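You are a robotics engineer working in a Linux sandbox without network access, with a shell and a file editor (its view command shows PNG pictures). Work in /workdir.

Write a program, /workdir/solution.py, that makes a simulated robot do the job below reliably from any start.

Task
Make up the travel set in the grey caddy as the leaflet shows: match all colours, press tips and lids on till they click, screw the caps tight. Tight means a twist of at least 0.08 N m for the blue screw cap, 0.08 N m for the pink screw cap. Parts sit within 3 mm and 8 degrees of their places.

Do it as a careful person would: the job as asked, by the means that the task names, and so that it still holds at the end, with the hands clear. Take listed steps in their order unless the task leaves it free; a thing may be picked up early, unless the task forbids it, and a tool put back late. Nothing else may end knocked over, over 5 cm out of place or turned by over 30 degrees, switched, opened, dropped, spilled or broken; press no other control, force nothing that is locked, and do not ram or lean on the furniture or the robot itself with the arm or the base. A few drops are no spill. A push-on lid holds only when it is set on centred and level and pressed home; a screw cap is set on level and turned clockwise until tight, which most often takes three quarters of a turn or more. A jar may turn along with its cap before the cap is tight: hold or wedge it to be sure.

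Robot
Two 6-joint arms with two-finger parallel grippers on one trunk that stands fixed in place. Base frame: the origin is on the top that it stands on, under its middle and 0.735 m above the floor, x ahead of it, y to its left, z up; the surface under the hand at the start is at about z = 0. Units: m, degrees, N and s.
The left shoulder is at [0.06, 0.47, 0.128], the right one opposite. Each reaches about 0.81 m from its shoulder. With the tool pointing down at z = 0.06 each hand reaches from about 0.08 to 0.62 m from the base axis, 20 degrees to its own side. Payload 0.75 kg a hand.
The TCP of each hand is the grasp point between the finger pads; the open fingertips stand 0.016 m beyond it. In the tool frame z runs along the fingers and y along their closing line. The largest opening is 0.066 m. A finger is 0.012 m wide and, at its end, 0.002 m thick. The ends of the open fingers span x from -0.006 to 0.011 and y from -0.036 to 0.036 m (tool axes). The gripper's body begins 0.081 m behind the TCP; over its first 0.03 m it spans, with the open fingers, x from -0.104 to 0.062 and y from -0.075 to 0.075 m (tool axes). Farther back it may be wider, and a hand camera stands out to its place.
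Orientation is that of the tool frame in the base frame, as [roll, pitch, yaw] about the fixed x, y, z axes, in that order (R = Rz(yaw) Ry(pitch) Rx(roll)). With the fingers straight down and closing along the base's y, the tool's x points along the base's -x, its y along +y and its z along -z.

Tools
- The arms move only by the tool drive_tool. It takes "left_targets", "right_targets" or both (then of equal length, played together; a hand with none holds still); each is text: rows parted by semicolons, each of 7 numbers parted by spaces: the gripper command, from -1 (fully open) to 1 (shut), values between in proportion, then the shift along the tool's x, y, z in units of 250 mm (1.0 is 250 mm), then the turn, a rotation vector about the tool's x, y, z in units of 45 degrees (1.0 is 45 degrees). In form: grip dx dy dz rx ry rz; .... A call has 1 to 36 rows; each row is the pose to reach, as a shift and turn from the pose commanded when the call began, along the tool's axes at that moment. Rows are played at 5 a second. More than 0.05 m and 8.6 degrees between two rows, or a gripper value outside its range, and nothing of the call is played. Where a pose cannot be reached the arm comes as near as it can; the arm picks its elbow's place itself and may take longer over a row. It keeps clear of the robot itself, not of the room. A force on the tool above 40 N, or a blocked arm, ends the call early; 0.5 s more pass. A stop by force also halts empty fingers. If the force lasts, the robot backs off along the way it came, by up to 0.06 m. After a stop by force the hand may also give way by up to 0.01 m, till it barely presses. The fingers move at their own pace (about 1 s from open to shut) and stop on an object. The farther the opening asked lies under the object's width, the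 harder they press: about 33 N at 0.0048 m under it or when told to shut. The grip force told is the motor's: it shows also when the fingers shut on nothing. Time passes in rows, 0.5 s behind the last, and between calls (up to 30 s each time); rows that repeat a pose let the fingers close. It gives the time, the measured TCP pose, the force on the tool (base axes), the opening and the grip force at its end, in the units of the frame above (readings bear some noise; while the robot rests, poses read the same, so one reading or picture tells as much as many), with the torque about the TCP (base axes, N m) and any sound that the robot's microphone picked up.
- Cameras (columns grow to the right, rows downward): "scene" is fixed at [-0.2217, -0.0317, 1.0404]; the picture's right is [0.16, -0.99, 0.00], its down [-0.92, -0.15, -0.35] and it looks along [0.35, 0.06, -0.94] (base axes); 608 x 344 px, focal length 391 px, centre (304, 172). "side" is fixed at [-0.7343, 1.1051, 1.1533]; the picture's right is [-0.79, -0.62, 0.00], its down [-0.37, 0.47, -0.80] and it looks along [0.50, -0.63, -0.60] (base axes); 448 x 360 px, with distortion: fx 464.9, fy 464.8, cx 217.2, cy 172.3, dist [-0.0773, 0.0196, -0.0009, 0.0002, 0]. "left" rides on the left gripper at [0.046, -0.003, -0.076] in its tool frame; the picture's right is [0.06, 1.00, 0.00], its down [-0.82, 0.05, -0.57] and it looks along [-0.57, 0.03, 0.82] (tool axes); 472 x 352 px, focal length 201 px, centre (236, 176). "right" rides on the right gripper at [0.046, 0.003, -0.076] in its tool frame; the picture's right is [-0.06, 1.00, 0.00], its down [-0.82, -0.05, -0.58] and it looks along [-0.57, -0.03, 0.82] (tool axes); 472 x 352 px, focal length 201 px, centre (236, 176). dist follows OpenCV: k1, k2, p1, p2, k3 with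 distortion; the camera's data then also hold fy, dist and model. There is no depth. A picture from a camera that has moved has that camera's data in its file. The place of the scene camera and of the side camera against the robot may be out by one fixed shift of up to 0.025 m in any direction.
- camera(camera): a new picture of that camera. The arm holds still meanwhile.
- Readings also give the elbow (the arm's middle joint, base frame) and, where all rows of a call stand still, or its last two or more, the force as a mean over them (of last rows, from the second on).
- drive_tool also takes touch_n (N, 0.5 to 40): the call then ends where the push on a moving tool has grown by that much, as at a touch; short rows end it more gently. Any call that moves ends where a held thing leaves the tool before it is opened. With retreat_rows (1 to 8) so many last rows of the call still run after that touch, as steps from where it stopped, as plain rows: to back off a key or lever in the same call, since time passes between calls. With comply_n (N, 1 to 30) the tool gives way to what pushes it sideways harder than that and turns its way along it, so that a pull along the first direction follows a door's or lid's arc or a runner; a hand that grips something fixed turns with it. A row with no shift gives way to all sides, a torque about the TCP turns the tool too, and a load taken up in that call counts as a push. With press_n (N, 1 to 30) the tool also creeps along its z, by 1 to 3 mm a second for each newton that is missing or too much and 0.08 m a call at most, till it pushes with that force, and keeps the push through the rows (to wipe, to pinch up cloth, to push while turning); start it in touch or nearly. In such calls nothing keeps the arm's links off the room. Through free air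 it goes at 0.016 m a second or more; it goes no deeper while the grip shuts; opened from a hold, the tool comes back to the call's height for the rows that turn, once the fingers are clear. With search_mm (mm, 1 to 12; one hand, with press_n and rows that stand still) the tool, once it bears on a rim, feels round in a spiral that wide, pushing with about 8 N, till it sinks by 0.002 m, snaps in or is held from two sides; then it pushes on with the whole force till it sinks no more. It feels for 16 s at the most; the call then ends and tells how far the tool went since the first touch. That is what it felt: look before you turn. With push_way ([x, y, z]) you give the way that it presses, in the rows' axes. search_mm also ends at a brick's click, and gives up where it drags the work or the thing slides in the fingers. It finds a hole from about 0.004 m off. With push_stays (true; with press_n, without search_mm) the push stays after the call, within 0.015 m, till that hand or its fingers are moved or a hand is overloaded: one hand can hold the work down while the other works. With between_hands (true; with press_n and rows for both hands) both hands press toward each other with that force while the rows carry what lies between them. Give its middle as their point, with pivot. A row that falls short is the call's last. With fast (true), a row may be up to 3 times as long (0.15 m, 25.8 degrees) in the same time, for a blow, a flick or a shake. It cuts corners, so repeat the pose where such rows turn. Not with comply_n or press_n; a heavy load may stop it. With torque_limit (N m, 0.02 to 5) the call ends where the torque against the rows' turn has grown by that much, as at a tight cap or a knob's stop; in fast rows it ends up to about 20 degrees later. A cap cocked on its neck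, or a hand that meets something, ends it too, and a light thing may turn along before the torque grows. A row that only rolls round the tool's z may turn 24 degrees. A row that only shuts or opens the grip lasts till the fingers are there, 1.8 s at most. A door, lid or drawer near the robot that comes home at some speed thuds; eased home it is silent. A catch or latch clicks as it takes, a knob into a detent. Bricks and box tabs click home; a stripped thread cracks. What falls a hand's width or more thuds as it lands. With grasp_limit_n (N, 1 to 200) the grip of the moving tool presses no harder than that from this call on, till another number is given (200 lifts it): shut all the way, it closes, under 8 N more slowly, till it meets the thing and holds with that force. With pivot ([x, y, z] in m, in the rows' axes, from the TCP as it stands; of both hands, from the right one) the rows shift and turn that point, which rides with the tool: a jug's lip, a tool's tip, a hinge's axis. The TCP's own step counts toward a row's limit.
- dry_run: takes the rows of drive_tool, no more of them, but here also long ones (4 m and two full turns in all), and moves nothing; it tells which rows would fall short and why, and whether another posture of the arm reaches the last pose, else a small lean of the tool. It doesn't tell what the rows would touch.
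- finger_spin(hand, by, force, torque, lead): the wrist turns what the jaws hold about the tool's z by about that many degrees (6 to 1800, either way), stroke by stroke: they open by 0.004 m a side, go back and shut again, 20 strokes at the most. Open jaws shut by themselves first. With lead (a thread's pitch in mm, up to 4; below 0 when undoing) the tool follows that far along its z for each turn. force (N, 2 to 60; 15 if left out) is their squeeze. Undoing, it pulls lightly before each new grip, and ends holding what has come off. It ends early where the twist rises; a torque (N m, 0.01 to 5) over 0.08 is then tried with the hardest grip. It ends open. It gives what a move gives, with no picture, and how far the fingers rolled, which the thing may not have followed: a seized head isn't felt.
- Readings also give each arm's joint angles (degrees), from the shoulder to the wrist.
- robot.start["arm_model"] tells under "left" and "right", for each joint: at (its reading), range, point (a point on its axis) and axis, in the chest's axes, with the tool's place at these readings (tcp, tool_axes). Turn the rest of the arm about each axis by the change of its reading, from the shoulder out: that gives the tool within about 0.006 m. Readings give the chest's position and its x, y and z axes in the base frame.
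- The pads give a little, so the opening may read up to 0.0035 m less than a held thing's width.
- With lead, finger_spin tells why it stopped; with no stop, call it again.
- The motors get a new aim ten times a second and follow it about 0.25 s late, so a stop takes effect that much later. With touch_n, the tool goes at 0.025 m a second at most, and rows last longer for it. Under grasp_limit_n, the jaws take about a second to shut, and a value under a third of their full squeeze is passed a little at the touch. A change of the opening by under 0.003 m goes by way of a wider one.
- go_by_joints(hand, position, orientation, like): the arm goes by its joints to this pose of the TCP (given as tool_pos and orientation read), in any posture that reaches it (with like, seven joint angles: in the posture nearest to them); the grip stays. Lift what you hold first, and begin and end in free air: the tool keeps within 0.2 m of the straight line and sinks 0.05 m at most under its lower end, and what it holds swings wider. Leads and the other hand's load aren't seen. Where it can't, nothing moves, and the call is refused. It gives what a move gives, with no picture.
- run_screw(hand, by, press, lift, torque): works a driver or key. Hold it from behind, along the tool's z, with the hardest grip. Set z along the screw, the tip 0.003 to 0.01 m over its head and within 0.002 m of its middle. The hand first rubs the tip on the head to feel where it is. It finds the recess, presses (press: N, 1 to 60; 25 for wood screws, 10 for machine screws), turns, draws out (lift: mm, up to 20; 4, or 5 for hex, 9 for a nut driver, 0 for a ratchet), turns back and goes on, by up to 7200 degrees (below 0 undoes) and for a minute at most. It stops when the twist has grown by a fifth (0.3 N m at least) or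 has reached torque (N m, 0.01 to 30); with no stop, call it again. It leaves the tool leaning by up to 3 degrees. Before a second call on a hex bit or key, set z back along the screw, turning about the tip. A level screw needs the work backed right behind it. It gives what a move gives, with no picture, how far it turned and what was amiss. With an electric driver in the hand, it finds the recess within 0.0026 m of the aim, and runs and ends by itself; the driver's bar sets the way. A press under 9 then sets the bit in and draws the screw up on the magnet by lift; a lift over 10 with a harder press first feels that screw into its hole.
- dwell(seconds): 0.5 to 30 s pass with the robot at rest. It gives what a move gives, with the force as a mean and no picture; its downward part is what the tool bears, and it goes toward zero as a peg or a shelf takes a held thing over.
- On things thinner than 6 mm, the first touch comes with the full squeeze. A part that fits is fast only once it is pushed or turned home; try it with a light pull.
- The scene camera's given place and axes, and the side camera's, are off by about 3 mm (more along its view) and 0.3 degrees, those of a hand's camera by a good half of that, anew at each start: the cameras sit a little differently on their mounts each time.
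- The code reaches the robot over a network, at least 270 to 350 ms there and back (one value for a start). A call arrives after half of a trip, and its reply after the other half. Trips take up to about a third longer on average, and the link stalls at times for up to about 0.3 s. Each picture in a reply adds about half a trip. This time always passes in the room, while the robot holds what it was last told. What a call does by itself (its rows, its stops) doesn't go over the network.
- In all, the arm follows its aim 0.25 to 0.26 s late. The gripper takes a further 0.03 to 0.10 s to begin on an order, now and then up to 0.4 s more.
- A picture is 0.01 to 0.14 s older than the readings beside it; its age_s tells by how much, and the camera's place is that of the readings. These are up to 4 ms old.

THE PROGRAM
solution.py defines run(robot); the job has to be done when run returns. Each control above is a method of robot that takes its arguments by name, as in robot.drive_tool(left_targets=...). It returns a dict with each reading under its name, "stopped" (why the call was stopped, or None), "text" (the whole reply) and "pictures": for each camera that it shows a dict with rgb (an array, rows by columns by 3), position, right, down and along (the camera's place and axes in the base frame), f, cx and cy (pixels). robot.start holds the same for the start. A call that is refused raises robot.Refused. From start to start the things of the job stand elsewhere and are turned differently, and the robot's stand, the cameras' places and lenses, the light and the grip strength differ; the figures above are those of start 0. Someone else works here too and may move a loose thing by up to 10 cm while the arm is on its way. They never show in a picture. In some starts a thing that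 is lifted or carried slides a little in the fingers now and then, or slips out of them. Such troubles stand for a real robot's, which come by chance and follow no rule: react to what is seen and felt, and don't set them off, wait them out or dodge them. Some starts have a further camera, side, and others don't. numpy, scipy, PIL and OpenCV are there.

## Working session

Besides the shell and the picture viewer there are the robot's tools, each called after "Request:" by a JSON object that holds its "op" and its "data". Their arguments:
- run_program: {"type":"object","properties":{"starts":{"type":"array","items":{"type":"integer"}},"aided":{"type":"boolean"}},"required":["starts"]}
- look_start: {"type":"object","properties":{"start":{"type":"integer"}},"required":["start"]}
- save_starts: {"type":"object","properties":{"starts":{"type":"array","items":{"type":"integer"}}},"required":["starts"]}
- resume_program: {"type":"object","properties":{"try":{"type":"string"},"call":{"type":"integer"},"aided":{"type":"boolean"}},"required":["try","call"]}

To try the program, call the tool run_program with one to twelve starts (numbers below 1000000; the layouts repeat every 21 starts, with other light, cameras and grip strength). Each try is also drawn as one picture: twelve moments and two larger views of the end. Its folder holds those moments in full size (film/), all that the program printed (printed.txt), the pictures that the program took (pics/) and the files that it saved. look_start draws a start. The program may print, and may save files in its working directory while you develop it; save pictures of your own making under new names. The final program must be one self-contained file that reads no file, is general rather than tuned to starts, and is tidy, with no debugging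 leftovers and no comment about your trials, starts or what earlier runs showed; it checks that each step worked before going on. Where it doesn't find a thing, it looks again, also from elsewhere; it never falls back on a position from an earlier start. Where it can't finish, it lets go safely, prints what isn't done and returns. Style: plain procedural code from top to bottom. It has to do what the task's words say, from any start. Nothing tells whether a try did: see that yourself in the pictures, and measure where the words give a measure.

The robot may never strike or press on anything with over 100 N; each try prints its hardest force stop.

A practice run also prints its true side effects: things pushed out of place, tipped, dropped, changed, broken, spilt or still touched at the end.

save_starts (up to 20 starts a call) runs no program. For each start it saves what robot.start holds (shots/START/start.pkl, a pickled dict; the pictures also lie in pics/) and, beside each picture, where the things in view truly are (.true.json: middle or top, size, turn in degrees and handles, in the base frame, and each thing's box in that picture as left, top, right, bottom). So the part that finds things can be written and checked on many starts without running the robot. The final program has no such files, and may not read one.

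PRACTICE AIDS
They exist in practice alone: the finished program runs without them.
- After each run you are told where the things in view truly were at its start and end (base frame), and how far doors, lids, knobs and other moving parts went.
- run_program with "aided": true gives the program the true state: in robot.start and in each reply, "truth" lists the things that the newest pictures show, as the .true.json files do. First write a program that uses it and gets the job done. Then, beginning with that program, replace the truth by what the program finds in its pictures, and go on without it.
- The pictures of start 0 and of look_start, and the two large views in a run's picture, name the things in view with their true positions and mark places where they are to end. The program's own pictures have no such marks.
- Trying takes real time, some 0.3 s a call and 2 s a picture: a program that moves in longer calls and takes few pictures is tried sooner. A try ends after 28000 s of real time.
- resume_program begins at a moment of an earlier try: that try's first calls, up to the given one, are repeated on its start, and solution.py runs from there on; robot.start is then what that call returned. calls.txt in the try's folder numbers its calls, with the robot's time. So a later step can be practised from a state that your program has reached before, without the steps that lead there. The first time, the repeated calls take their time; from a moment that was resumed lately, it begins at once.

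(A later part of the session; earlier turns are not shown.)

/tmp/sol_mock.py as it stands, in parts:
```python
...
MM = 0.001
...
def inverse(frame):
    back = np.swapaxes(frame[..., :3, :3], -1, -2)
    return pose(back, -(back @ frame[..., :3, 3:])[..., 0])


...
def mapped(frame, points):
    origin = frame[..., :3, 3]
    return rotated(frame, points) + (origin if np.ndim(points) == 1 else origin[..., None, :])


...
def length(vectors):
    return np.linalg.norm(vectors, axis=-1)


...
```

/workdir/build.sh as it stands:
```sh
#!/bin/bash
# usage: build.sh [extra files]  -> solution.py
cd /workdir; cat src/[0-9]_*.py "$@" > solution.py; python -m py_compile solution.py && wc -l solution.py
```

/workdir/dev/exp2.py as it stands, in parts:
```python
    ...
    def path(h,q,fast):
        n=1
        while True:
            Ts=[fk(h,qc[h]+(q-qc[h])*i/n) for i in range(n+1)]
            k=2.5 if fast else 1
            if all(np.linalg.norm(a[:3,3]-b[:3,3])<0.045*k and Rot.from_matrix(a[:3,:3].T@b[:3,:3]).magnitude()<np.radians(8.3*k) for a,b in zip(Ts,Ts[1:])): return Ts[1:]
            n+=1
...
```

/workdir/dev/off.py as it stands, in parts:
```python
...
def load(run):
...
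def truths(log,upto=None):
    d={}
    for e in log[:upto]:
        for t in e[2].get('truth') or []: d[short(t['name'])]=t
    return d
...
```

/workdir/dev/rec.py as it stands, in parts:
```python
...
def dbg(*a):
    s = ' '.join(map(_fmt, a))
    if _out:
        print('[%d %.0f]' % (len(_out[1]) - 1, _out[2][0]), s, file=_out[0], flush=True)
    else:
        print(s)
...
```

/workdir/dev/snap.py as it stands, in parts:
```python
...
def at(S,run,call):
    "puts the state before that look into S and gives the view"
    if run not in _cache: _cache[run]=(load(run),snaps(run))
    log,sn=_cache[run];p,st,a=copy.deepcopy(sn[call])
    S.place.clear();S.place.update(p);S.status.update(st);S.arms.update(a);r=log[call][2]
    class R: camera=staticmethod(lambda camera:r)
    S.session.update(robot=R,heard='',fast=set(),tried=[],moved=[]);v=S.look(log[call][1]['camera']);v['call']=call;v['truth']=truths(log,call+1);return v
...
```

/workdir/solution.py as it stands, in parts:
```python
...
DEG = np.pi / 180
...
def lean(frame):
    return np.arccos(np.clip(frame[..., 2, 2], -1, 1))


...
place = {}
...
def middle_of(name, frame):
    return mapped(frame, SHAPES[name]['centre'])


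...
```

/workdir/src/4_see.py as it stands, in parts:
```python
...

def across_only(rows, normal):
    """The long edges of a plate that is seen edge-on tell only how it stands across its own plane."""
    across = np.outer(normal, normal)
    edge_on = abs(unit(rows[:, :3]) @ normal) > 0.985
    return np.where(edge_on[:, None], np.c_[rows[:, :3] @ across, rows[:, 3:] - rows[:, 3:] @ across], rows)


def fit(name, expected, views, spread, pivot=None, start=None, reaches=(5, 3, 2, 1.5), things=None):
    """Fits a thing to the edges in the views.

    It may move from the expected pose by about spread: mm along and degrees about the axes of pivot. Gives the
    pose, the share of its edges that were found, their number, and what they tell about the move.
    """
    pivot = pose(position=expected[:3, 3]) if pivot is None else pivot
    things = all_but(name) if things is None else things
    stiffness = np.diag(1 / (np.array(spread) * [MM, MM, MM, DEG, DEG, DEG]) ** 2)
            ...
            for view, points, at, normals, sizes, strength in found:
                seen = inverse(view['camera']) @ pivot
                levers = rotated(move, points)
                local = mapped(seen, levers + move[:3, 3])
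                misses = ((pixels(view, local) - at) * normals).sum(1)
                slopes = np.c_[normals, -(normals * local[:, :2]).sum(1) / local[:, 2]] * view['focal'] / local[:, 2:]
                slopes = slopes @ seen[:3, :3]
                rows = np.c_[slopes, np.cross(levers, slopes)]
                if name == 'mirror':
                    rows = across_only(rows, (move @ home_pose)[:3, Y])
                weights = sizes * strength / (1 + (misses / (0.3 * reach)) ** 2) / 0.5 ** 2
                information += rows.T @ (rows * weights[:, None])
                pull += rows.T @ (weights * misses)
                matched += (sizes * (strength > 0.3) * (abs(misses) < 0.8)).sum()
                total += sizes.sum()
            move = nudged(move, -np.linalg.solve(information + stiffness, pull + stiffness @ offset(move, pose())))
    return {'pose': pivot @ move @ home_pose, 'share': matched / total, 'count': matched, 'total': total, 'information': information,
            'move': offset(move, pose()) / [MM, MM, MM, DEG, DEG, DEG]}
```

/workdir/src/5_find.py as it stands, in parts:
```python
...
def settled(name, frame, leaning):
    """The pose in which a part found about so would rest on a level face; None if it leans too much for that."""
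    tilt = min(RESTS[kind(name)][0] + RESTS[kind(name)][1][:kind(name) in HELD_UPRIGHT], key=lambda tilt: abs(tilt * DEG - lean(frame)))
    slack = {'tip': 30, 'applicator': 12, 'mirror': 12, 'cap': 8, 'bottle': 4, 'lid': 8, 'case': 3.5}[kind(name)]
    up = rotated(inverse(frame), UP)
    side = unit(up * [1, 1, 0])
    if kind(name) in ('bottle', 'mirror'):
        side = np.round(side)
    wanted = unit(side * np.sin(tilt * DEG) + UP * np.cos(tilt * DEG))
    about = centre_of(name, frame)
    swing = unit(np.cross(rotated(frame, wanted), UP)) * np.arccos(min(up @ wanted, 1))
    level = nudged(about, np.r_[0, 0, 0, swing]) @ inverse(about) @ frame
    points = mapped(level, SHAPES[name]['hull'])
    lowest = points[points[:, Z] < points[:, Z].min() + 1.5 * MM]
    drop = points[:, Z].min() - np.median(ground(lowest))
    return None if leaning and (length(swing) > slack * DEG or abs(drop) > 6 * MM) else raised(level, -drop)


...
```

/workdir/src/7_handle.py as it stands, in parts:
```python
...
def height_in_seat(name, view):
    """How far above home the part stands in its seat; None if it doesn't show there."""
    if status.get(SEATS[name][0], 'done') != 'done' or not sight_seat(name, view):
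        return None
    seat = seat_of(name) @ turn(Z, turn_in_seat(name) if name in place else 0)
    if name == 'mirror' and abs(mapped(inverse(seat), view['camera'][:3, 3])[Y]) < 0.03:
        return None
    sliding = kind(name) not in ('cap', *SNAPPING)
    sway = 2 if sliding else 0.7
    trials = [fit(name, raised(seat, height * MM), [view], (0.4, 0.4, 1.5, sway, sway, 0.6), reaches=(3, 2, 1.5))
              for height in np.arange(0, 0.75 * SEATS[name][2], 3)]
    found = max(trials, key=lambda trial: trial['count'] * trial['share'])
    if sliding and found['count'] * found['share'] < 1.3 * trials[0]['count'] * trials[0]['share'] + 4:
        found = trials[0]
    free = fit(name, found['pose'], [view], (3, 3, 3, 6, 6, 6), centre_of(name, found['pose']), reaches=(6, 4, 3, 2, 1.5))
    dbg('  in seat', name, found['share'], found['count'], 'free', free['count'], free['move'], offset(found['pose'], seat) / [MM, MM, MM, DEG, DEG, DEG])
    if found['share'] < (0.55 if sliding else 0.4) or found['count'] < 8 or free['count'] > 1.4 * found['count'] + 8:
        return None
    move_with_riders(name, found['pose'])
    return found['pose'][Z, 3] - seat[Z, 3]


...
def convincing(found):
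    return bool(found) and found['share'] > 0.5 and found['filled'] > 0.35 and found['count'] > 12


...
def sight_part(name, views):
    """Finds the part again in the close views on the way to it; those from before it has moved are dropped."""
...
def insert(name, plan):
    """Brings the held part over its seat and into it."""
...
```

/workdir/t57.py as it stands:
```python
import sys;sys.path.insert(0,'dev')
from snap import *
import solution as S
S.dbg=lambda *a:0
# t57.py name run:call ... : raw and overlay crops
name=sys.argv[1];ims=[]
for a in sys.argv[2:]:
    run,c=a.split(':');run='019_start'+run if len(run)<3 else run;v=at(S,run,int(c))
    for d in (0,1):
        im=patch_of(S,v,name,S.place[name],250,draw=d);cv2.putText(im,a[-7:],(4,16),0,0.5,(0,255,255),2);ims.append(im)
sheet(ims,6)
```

```bash
cd /workdir && python - <<'E'
def sub(f,a,b,n=1):
    s=open(f).read();assert s.count(a)>=1,(f,a);assert n==0 or s.count(a)==n,(f,a,s.count(a));open(f,'w').write(s.replace(a,b))
sub('src/7_handle.py',"found['share'] > 0.5 and found['filled'] > 0.35 and found['count'] > 12","found['share'] > max(0.5, 0.95 - found['filled']) and found['filled'] > 0.2 and found['count'] > 12")
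E
./build.sh dev/rec.py dev/aid.py; cat > t59.py <<'E'
import sys,re;sys.path.insert(0,'dev')
from snap import *
import solution as S,snap
from solution import *
np.set_printoptions(precision=1)
# replays sight_part over each approach of a run
for run in sys.argv[1:]:
    txt=open('runs/%s/dbg.txt'%run).read().split('PLAN ')[1:]
    for ep in txt:
        ms=list(re.finditer(r'\[(\d+) \d+\]   loose (\w+ ?[a-z]*) \d',ep))
        if not ms: continue
        n=ms[0][2];views=[];T=None;out=[]
        for m in ms:
            v=at(S,run,int(m[1]));views.append(v)
            if T is not None: place[n]=T
            old=place[n];lines=[];S.dbg=lambda *a:lines.append(a)
            try: sight_part(n,views)
            except Trouble: pass
            T=place[n];l=lines[-1];out.append('%s%.2f t%.0f d%s'%('MOVED ' if len(lines)>1 else '',l[2],lean(T)/DEG,(middle_of(n,T)-middle_of(n,old))*1000))
        t=v['truth'][n];d=np.r_[place['caddy'][:2,3]-v['truth']['caddy']['centre'][:2],0]
        print(run[9:],ms[0][1],n[:10].ljust(10),'|'.join(out),'ERR',(middle_of(n,T)-d-t['centre'])*1000,t.get('tilt',0))
E
(python t59.py 019_start0 019_start1 > /tmp/a.txt 2>&1 & python t59.py 019_start2 019_start3 > /tmp/b.txt 2>&1; wait); cat /tmp/a.txt /tmp/b.txt | cut -c1-170
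```

```text
2171 solution.py
0 52 blue bottl 0.85 t0 d[-0.   0.2 -0.1]|0.87 t0 d[-0.   0.   0.2]|0.86 t0 d[-0.  -0.   0.3] ERR [ 0.7 -0.9 -0.3] 0
0 82 pink bottl 0.92 t0 d[ 0.2 -0.1 -0. ]|0.92 t0 d[-0.   0.2  0.1]|0.91 t0 d[0.  0.2 0.4] ERR [ 0.3 -0.5 -0. ] 0
0 115 blue tip   0.88 t0 d[0.3 0.  1. ]|0.91 t0 d[-0.   0.2  0.5]|0.82 t0 d[-0.  -0.1 -0.5] ERR [2.2 1.  1.6] 0
0 141 pink tip   0.83 t0 d[0.8 0.1 1.7]|0.72 t0 d[ 0.2 -0.   0.2]|0.59 t0 d[-0.2 -0.  -0.8] ERR [3.3 0.1 3.5] 0
0 166 blue cap   0.96 t0 d[0.2 0.1 0.8]|0.96 t0 d[0.1 0.1 0.1]|0.97 t0 d[-0.  -0.  -0.3] ERR [-0.  -0.5 -0.7] 0
0 246 pink cap   1.00 t0 d[ 0.1  0.1 -0.2]|0.98 t0 d[ 0.   0.  -0.1]|0.92 t0 d[-0.1  0.1  0.1] ERR [ 3.5 -0.5 -1.3] 0
0 359 case       0.90 t0 d[-0.2 -0.4 -0.2]|0.87 t0 d[-0.1  0.1  0.1]|0.76 t1 d[ 0.3 -0.3 -0.8] ERR [-1.5 -0.3 -0.8] 0
0 387 green lid  0.75 t0 d[-0.1 -0.1  0.2]|0.82 t0 d[0.2 0.3 0.5]|0.84 t0 d[ 0.1 -0.1  0.2] ERR [-0.4 -0.2 -0.2] 0
0 413 white lid  0.94 t0 d[-0.5  0.3  0.9]|0.94 t0 d[-0.1 -0.2  0.1]|0.91 t0 d[-0.  -0.1 -0.2] ERR [-1.4 -0.7  0.7] 0
0 444 mirror     0.83 t0 d[-0.4  0.1  0.6]|0.76 t0 d[ 0.2  0.8 -1. ]|0.66 t0 d[0.2 1.  1.3] ERR [-1.  1.  0.] 0
0 488 mirror     0.51 t0 d[-0.3  1.6  0.3]|0.57 t0 d[-0.7 -2.1 10.4]|0.57 t0 d[ 0.1 -2.9 -0.7] ERR [-2.  -4.1 20.8] 0
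0 547 applicator 0.88 t0 d[-1.1 -1.6 -3.3]|0.80 t0 d[-0.1 -0.3 -0.5]|0.69 t0 d[0.1 0.1 0.2] ERR [ 1.8 -1.2 -0.5] 0
0 593 applicator 0.33 t0 d[0. 0. 0.]|0.36 t0 d[0. 0. 0.]|0.38 t0 d[0. 0. 0.] ERR [-1.4 -0.   3.3] 0
1 52 blue bottl 0.97 t0 d[-0.1 -0.1 -0.1]|0.97 t0 d[ 0.   0.2 -0. ]|0.98 t0 d[ 0.  -0.1  0.2] ERR [ 0.6 -0.2 -0.8] 0
1 81 pink bottl 0.96 t0 d[ 0.4  0.6 -0.1]|0.95 t0 d[-0.1  0.   0.2]|0.95 t0 d[0.1 0.1 0.1] ERR [ 1.4  1.3 -0.4] 0
1 110 blue tip   0.86 t0 d[-0.1  0.1  0.4]|0.86 t0 d[0.1 0.2 0.5]|0.79 t0 d[0.  0.1 0. ] ERR [2.  0.4 1.6] 0
1 140 pink tip   0.71 t0 d[-0.6  0.3  0.8]|0.74 t0 d[-0.1  0.2  1.1] ERR [1.8 1.4 3.7] 0
1 147 pink tip   0.76 t0 d[ 0.4  1.  -0.2]|0.77 t0 d[ 0.1  0.1 -0.8] ERR [2.  1.4 2.5] 0
1 154 pink tip   0.76 t0 d[0.1 0.1 0.8]|0.74 t0 d[-0.   0.4  1.4] ERR [1.9 1.4 4.4] 0
1 161 pink tip   0.83 t0 d[ 0.4  1.2 -2.5]|0.81 t0 d[-0.  -0.1  0.5] ERR [2.  0.9 3.2] 0
1 170 pink tip   0.76 t0 d[0.6 0.4 1. ]|0.85 t0 d[-0.1  0.2  1.2] ERR [2.2 1.5 4.5] 0
1 177 pink tip   0.78 t0 d[ 0.3  1.1 -1.7]|0.76 t0 d[-0.2  0.2 -0.7] ERR [2.  1.5 2.7] 0
1 184 blue cap   0.99 t0 d[-0.1 -0.1  0. ]|0.96 t0 d[ 0.1  0.1 -0.1]|0.94 t0 d[-0.1  0.1  0. ] ERR [ 0.9  0.3 -1.6] 0
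1 266 case       0.95 t15 d[-0.2 -0.2  0. ]|0.89 t15 d[ 0.  -0.  -0.1]|MOVED 0.95 t0 d[-0.4  1.8 -3.7] ERR [-1.1 -0.1 -0.1] 0
1 305 case       0.94 t0 d[-0.3  0.5 -0.1] ERR [ 1.5 -0.4  0.1] 0
1 310 case       0.91 t0 d[-0.3 -0.3 -0.3]|0.90 t0 d[-0.1 -0.1  0.3]|0.91 t0 d[0.1 0.1 0. ] ERR [ 1.3 -0.3 -0.2] 0
1 339 green lid  0.83 t0 d[-0.3  0.2  0.9]|0.88 t0 d[ 0.   0.1 -0.1]|0.90 t0 d[-0.   0.   0.1] ERR [-0.3 -0.5 -1.2] 0
1 368 white lid  0.93 t9 d[ 0.7 -0.1  0.4]|0.82 t5 d[-0.7 -0.2 -0.5]|0.72 t0 d[ 0.2  0.1 -0.5] ERR [-0.6  0.7 -0.1] 0
1 440 white lid  0.91 t0 d[-0.   0.1  1. ]|0.77 t0 d[-0.1 -0.1 -0.7]|0.74 t0 d[ 0.4 -0.  -0.8] ERR [-1.8  0.6 -1.4] 0
1 492 mirror     0.85 t0 d[-0.6  0.7 -0.5]|0.61 t0 d[ 0.  -0.6  5.4]|0.87 t10 d[ 1.5  5.8 -8. ] ERR [ 0.7  5.2 -4.3] 0
1 523 applicator 0.93 t0 d[-0.  -0.5 -1.3]|0.74 t0 d[-0.2 -0.5 -0.7]|0.64 t0 d[-0.1 -0.2 -0.3] ERR [ 1.3 -1.2 -1.5] 0
1 572 applicator 0.36 t1 d[0. 0. 0.]|0.35 t1 d[0. 0. 0.]|0.38 t1 d[0. 0. 0.] ERR [-0.5 -0.3  2.6] 0
1 611 pink tip   0.76 t0 d[-0.1  0.4  1.2]|0.87 t0 d[0.  0.2 1.3] ERR [1.7 2.3 4.6] 0
1 618 pink tip   0.78 t0 d[ 0.   0.8 -2.1]|0.79 t0 d[-0.   0.1  0.3] ERR [1.7 2.2 3.3] 0
1 625 pink tip   0.78 t0 d[0.5 0.3 1. ]|0.82 t0 d[-0.2  0.1  0.5] ERR [1.8 2.2 3.9] 0
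2 52 blue bottl 0.85 t0 d[-0.   0.3 -0.1]|0.87 t0 d[-0.  -0.   0.1]|0.90 t0 d[ 0.1 -0.1  0.2] ERR [ 0.6  0.6 -0.4] 0
2 81 pink bottl 0.92 t0 d[ 0.5 -0.3 -0.6]|0.93 t0 d[-0.2  0.1  0.2]|0.88 t0 d[ 0.2  0.1 -0.1] ERR [-0.3  0.1 -1. ] 0
2 109 blue tip   0.75 t0 d[ 0.4 -0.2  1.8]|0.83 t0 d[ 0.4 -0.   1.1]|0.75 t0 d[ 0.1 -0.  -0.2] ERR [ 0.8 -0.2  3.5] 0
2 136 pink tip   0.85 t0 d[ 0.2 -0.1  1.6]|0.77 t0 d[0.4 0.1 0.7]|0.71 t0 d[-0.1  0.1 -0.6] ERR [0.4 0.2 3.1] 0
2 167 blue cap   1.00 t0 d[ 0.1  0.2 -0.3]|0.98 t0 d[ 0.1  0.  -0. ]|0.98 t0 d[-0.  -0.1  0.4] ERR [ 0.2  0.4 -0.6] 0
2 247 pink cap   1.00 t0 d[ 0.2 -0.1 -0.5]|0.98 t0 d[-0.2  0.1  0.2]|0.98 t0 d[-0.1 -0.  -0.2] ERR [-0.2  0.8 -1.4] 0
2 334 case       0.92 t0 d[-0.3 -0.3  0. ]|0.91 t0 d[-0.1 -0.   0.3]|0.66 t0 d[ 0. -0.  0.] ERR [-3.  -2.7 -1. ] 0
2 360 green lid  0.00 t0 d[0. 0. 0.] ERR [38. 62.  0.] 0
2 365 white lid  0.91 t0 d[ 0.2 -0.6 -3. ] ERR [-1.4  0.3  0.8] 0
2 376 green lid  0.75 t0 d[ 0.1 -0.4 -0.2]|0.81 t0 d[0.1 0.  0.2]|0.83 t0 d[-0.  -0.1 -0. ] ERR [ 0.5  0.9 -0.4] 0
2 404 white lid  0.90 t0 d[0.2 0.5 0.2]|0.88 t0 d[-0.  -0.2 -0.1]|0.84 t0 d[-0.1 -0.  -0.3] ERR [-0.2  1.8  0.5] 0
2 431 mirror     0.77 t0 d[ 0.6 -0.7  1.3]|0.59 t0 d[-0.3 -2.9  2.7]|0.76 t0 d[ 0.1  4.2 -4.4] ERR [-0.6  1.1 -1.8] 0
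2 504 mirror     0.79 t0 d[ 0.3 -1.   7. ]|0.67 t0 d[-0.1  0.1  1.4]|0.83 t0 d[-0.  -0.5 -4.1] ERR [-2.2 -2.3 -2.6] 3
2 546 mirror     0.54 t0 d[0.1 2.  0.4]|0.45 t0 d[-0.2 -0.1 -0.1]|0.48 t2 d[0.  0.1 0.6] ERR [ 0.5 -1.4 11.2] 0
2 589 mirror     0.66 t0 d[-3.9  7.6  6.2]|0.42 t14 d[ 3.4 -9.1 -5.9] ERR [ 1.8 -3.  12. ] 3
2 596 mirror     0.69 t17 d[ 0.9  0.7 -0.2]|0.72 t18 d[ 1.   3.4 -1.7]|0.63 t16 d[ 0.3 -1.2 -0.7] ERR [ 7.4 -7.7  4.2] 3
2 694 applicator 0.93 t0 d[ 0.1  1.1 -1.4]|0.79 t0 d[ 0.   0.2 -0.2]|0.72 t0 d[-0.1  0.6 -0.7] ERR [ 0.7  1.1 -1.1] 0
2 760 applicator 0.87 t0 d[-0.4  0.1 -0.5]|0.71 t0 d[-0.9  0.2 -1.2]|0.74 t0 d[-0.4 -0.  -0.7] ERR [-0.7  0.7 -1.5] 0
2 807 applicator 0.45 t0 d[ 0.3 -0.7 13.8]|0.42 t0 d[-0.4  0.8  0.8]|0.41 t0 d[ 0.2 -0.6 -1.2] ERR [-0.8  1.  17. ] 0
2 852 applicator 0.39 t1 d[0. 0. 0.]|0.40 t1 d[0. 0. 0.]|0.39 t1 d[0. 0. 0.] ERR [-0.3 -1.2  3.8] 0
3 52 blue bottl 1.00 t0 d[-0.2 -0.4  0.1]|0.96 t0 d[ 0.1 -0.   0.2]|0.95 t0 d[0.1 0.  0. ] ERR [ 1.2 -0.6  0. ] 0
3 80 pink bottl 0.89 t0 d[ 0.1 -0.2 -0.2]|0.93 t0 d[-0.   0.   0.3]|0.92 t0 d[ 0.1  0.  -0. ] ERR [ 0.8 -0.6 -0.2] 0
3 112 blue tip   0.83 t0 d[ 0.6 -0.3  0.2]|0.74 t0 d[ 0.   0.1 -0.3]|0.76 t0 d[ 0.1  0.1 -0.2] ERR [2.9 0.7 1.7] 0
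3 138 pink tip   0.87 t0 d[ 0.2  0.2 -0.4]|0.81 t0 d[-0.  -0.1 -0.5]|0.79 t0 d[-0.7 -0.   1.4] ERR [ 1.2 -0.9  2.7] 0
3 166 blue cap   0.83 t0 d[ 0.  -0.2 -1.8]|0.88 t0 d[ 0.2 -0.1 -0. ]|0.91 t0 d[-0.1  0.1  0.2] ERR [ 0.9  1.5 -0.9] 0
3 256 pink cap   1.00 t0 d[-0.4  0.3 -0.8]|0.97 t0 d[ 0.  -0.1 -0.3]|0.95 t0 d[0.1 0.1 0.2] ERR [ 0.3  1.2 -1. ] 0
3 347 case       0.94 t7 d[ 0.2 -0.4  0.6]|0.93 t6 d[ 0.1  0.1 -0.1] ERR [ 0.5  0.2 -1.3] 8
3 358 case       0.94 t6 d[-0.1 -0.1  0.5]|0.91 t6 d[0.2 0.  0.2]|0.90 t6 d[-0.1  0.  -0. ] ERR [ 0.1 -0.1 -1.3] 8
3 384 green lid  0.89 t0 d[ 0.  -0.8  1. ]|0.87 t0 d[ 0.1  0.2 -0.3]|0.88 t0 d[ 0.   0.1 -0.3] ERR [-0.1  0.3 -1. ] 0
3 412 white lid  0.92 t0 d[-0.2 -0.1  0.5]|0.85 t0 d[0.1 0.1 0.6]|0.76 t0 d[-0.2 -0.2 -0.1] ERR [-0.2 -0.2  0.5] 0
3 440 mirror     0.94 t0 d[ 0.5 -0.1  0.2]|0.84 t1 d[-0.1  0.4  4.6]|0.74 t1 d[-0.2 -2.7 -2.6] ERR [ 0.2 -2.9  0.6] 0
3 526 mirror     0.83 t0 d[ 1.1 -1.3  5.9]|0.69 t0 d[ 0.1 -3.3 -0.2]|0.71 t0 d[-0.  -0.5  0.5] ERR [ 1.4 -4.4  0.9] 3
3 562 applicator 0.88 t0 d[-1.3  0.5 -3.3]|0.87 t0 d[-0.2  0.1 -0.7]|0.84 t0 d[ 0.2 -0.1  0.4] ERR [-0.3  0.1 -1.3] 0
```

```bash
cd /workdir && python - <<'E'
def sub(f,a,b,n=1):
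    s=open(f).read();assert s.count(a)>=1,(f,a);assert n==0 or s.count(a)==n,(f,a,s.count(a));open(f,'w').write(s.replace(a,b))
f='src/4_see.py';s=open(f).read();a=s.index('def across_only(');b=s.index('def fit(')
s=s[:a]+'''def edge_on(name, frame, view):
    """Whether the thing is the mirror and the camera stands in its plane, so that nothing within that plane can be judged."""
    return name == 'mirror' and abs(mapped(inverse(frame), view['camera'][:3, 3])[Y]) < 0.03


'''+s[b:]
s=s.replace("""                if name == 'mirror':
                    rows = across_only(rows, (move @ home_pose)[:3, Y])
""","""                if edge_on(name, expected, view):
                    across = np.outer(home_pose[:3, Y], home_pose[:3, Y])
                    rows = np.c_[rows[:, :3] @ across, rows[:, 3:] - rows[:, 3:] @ across]
""")
open(f,'w').write(s)
sub('src/7_handle.py',"    if name == 'mirror' and abs(mapped(inverse(seat), view['camera'][:3, 3])[Y]) < 0.03:\n","    if edge_on(name, seat, view):\n")
sub('src/5_find.py',"return None if leaning and (length(swing) > slack * DEG or abs(drop) > 6 * MM) else","return None if drop < -6 * MM or leaning and (length(swing) > slack * DEG or drop > 6 * MM) else")
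E
./build.sh dev/rec.py dev/aid.py; python t57.py "blue tip" 0:115 0:117 0:122 0:124 1:110 1:118 2:109 2:118 3:112 3:119 3:121 0:137;  python - <<'E'
import sys;sys.path.insert(0,'dev')
from snap import *
log=load('019_start0');print(truths(log,50)['blue tip'],truths(log,140)['blue tip'],truths(log,50)['blue cap'],truths(log,50)['green lid'])
E
```

```text
2170 solution.py
{'name': 'blue dropper tip', 'centre': [0.008, 0.262, 0.012], 'size': [0.015, 0.015, 0.024], 'yaw': -26.0, 'tilt': 0, 'foot_top_z': [0.0, 0.024]} {'name': 'blue dropper tip', 'centre': [0.154, 0.01, 0.079], 'size': [0.015, 0.015, 0.024], 'yaw': 81.0, 'tilt': 0, 'foot_top_z': [0.067, 0.091]} {'name': 'blue screw cap', 'centre': [0.242, -0.016, 0.016], 'size': [0.023, 0.023, 0.031], 'yaw': 165.0, 'tilt': 0, 'foot_top_z': [0.0, 0.031]} {'name': 'green press lid', 'centre': [-0.004, -0.104, 0.006], 'size': [0.029, 0.029, 0.012], 'yaw': 149.0, 'tilt': 0, 'foot_top_z': [0.0, 0.012]}
```

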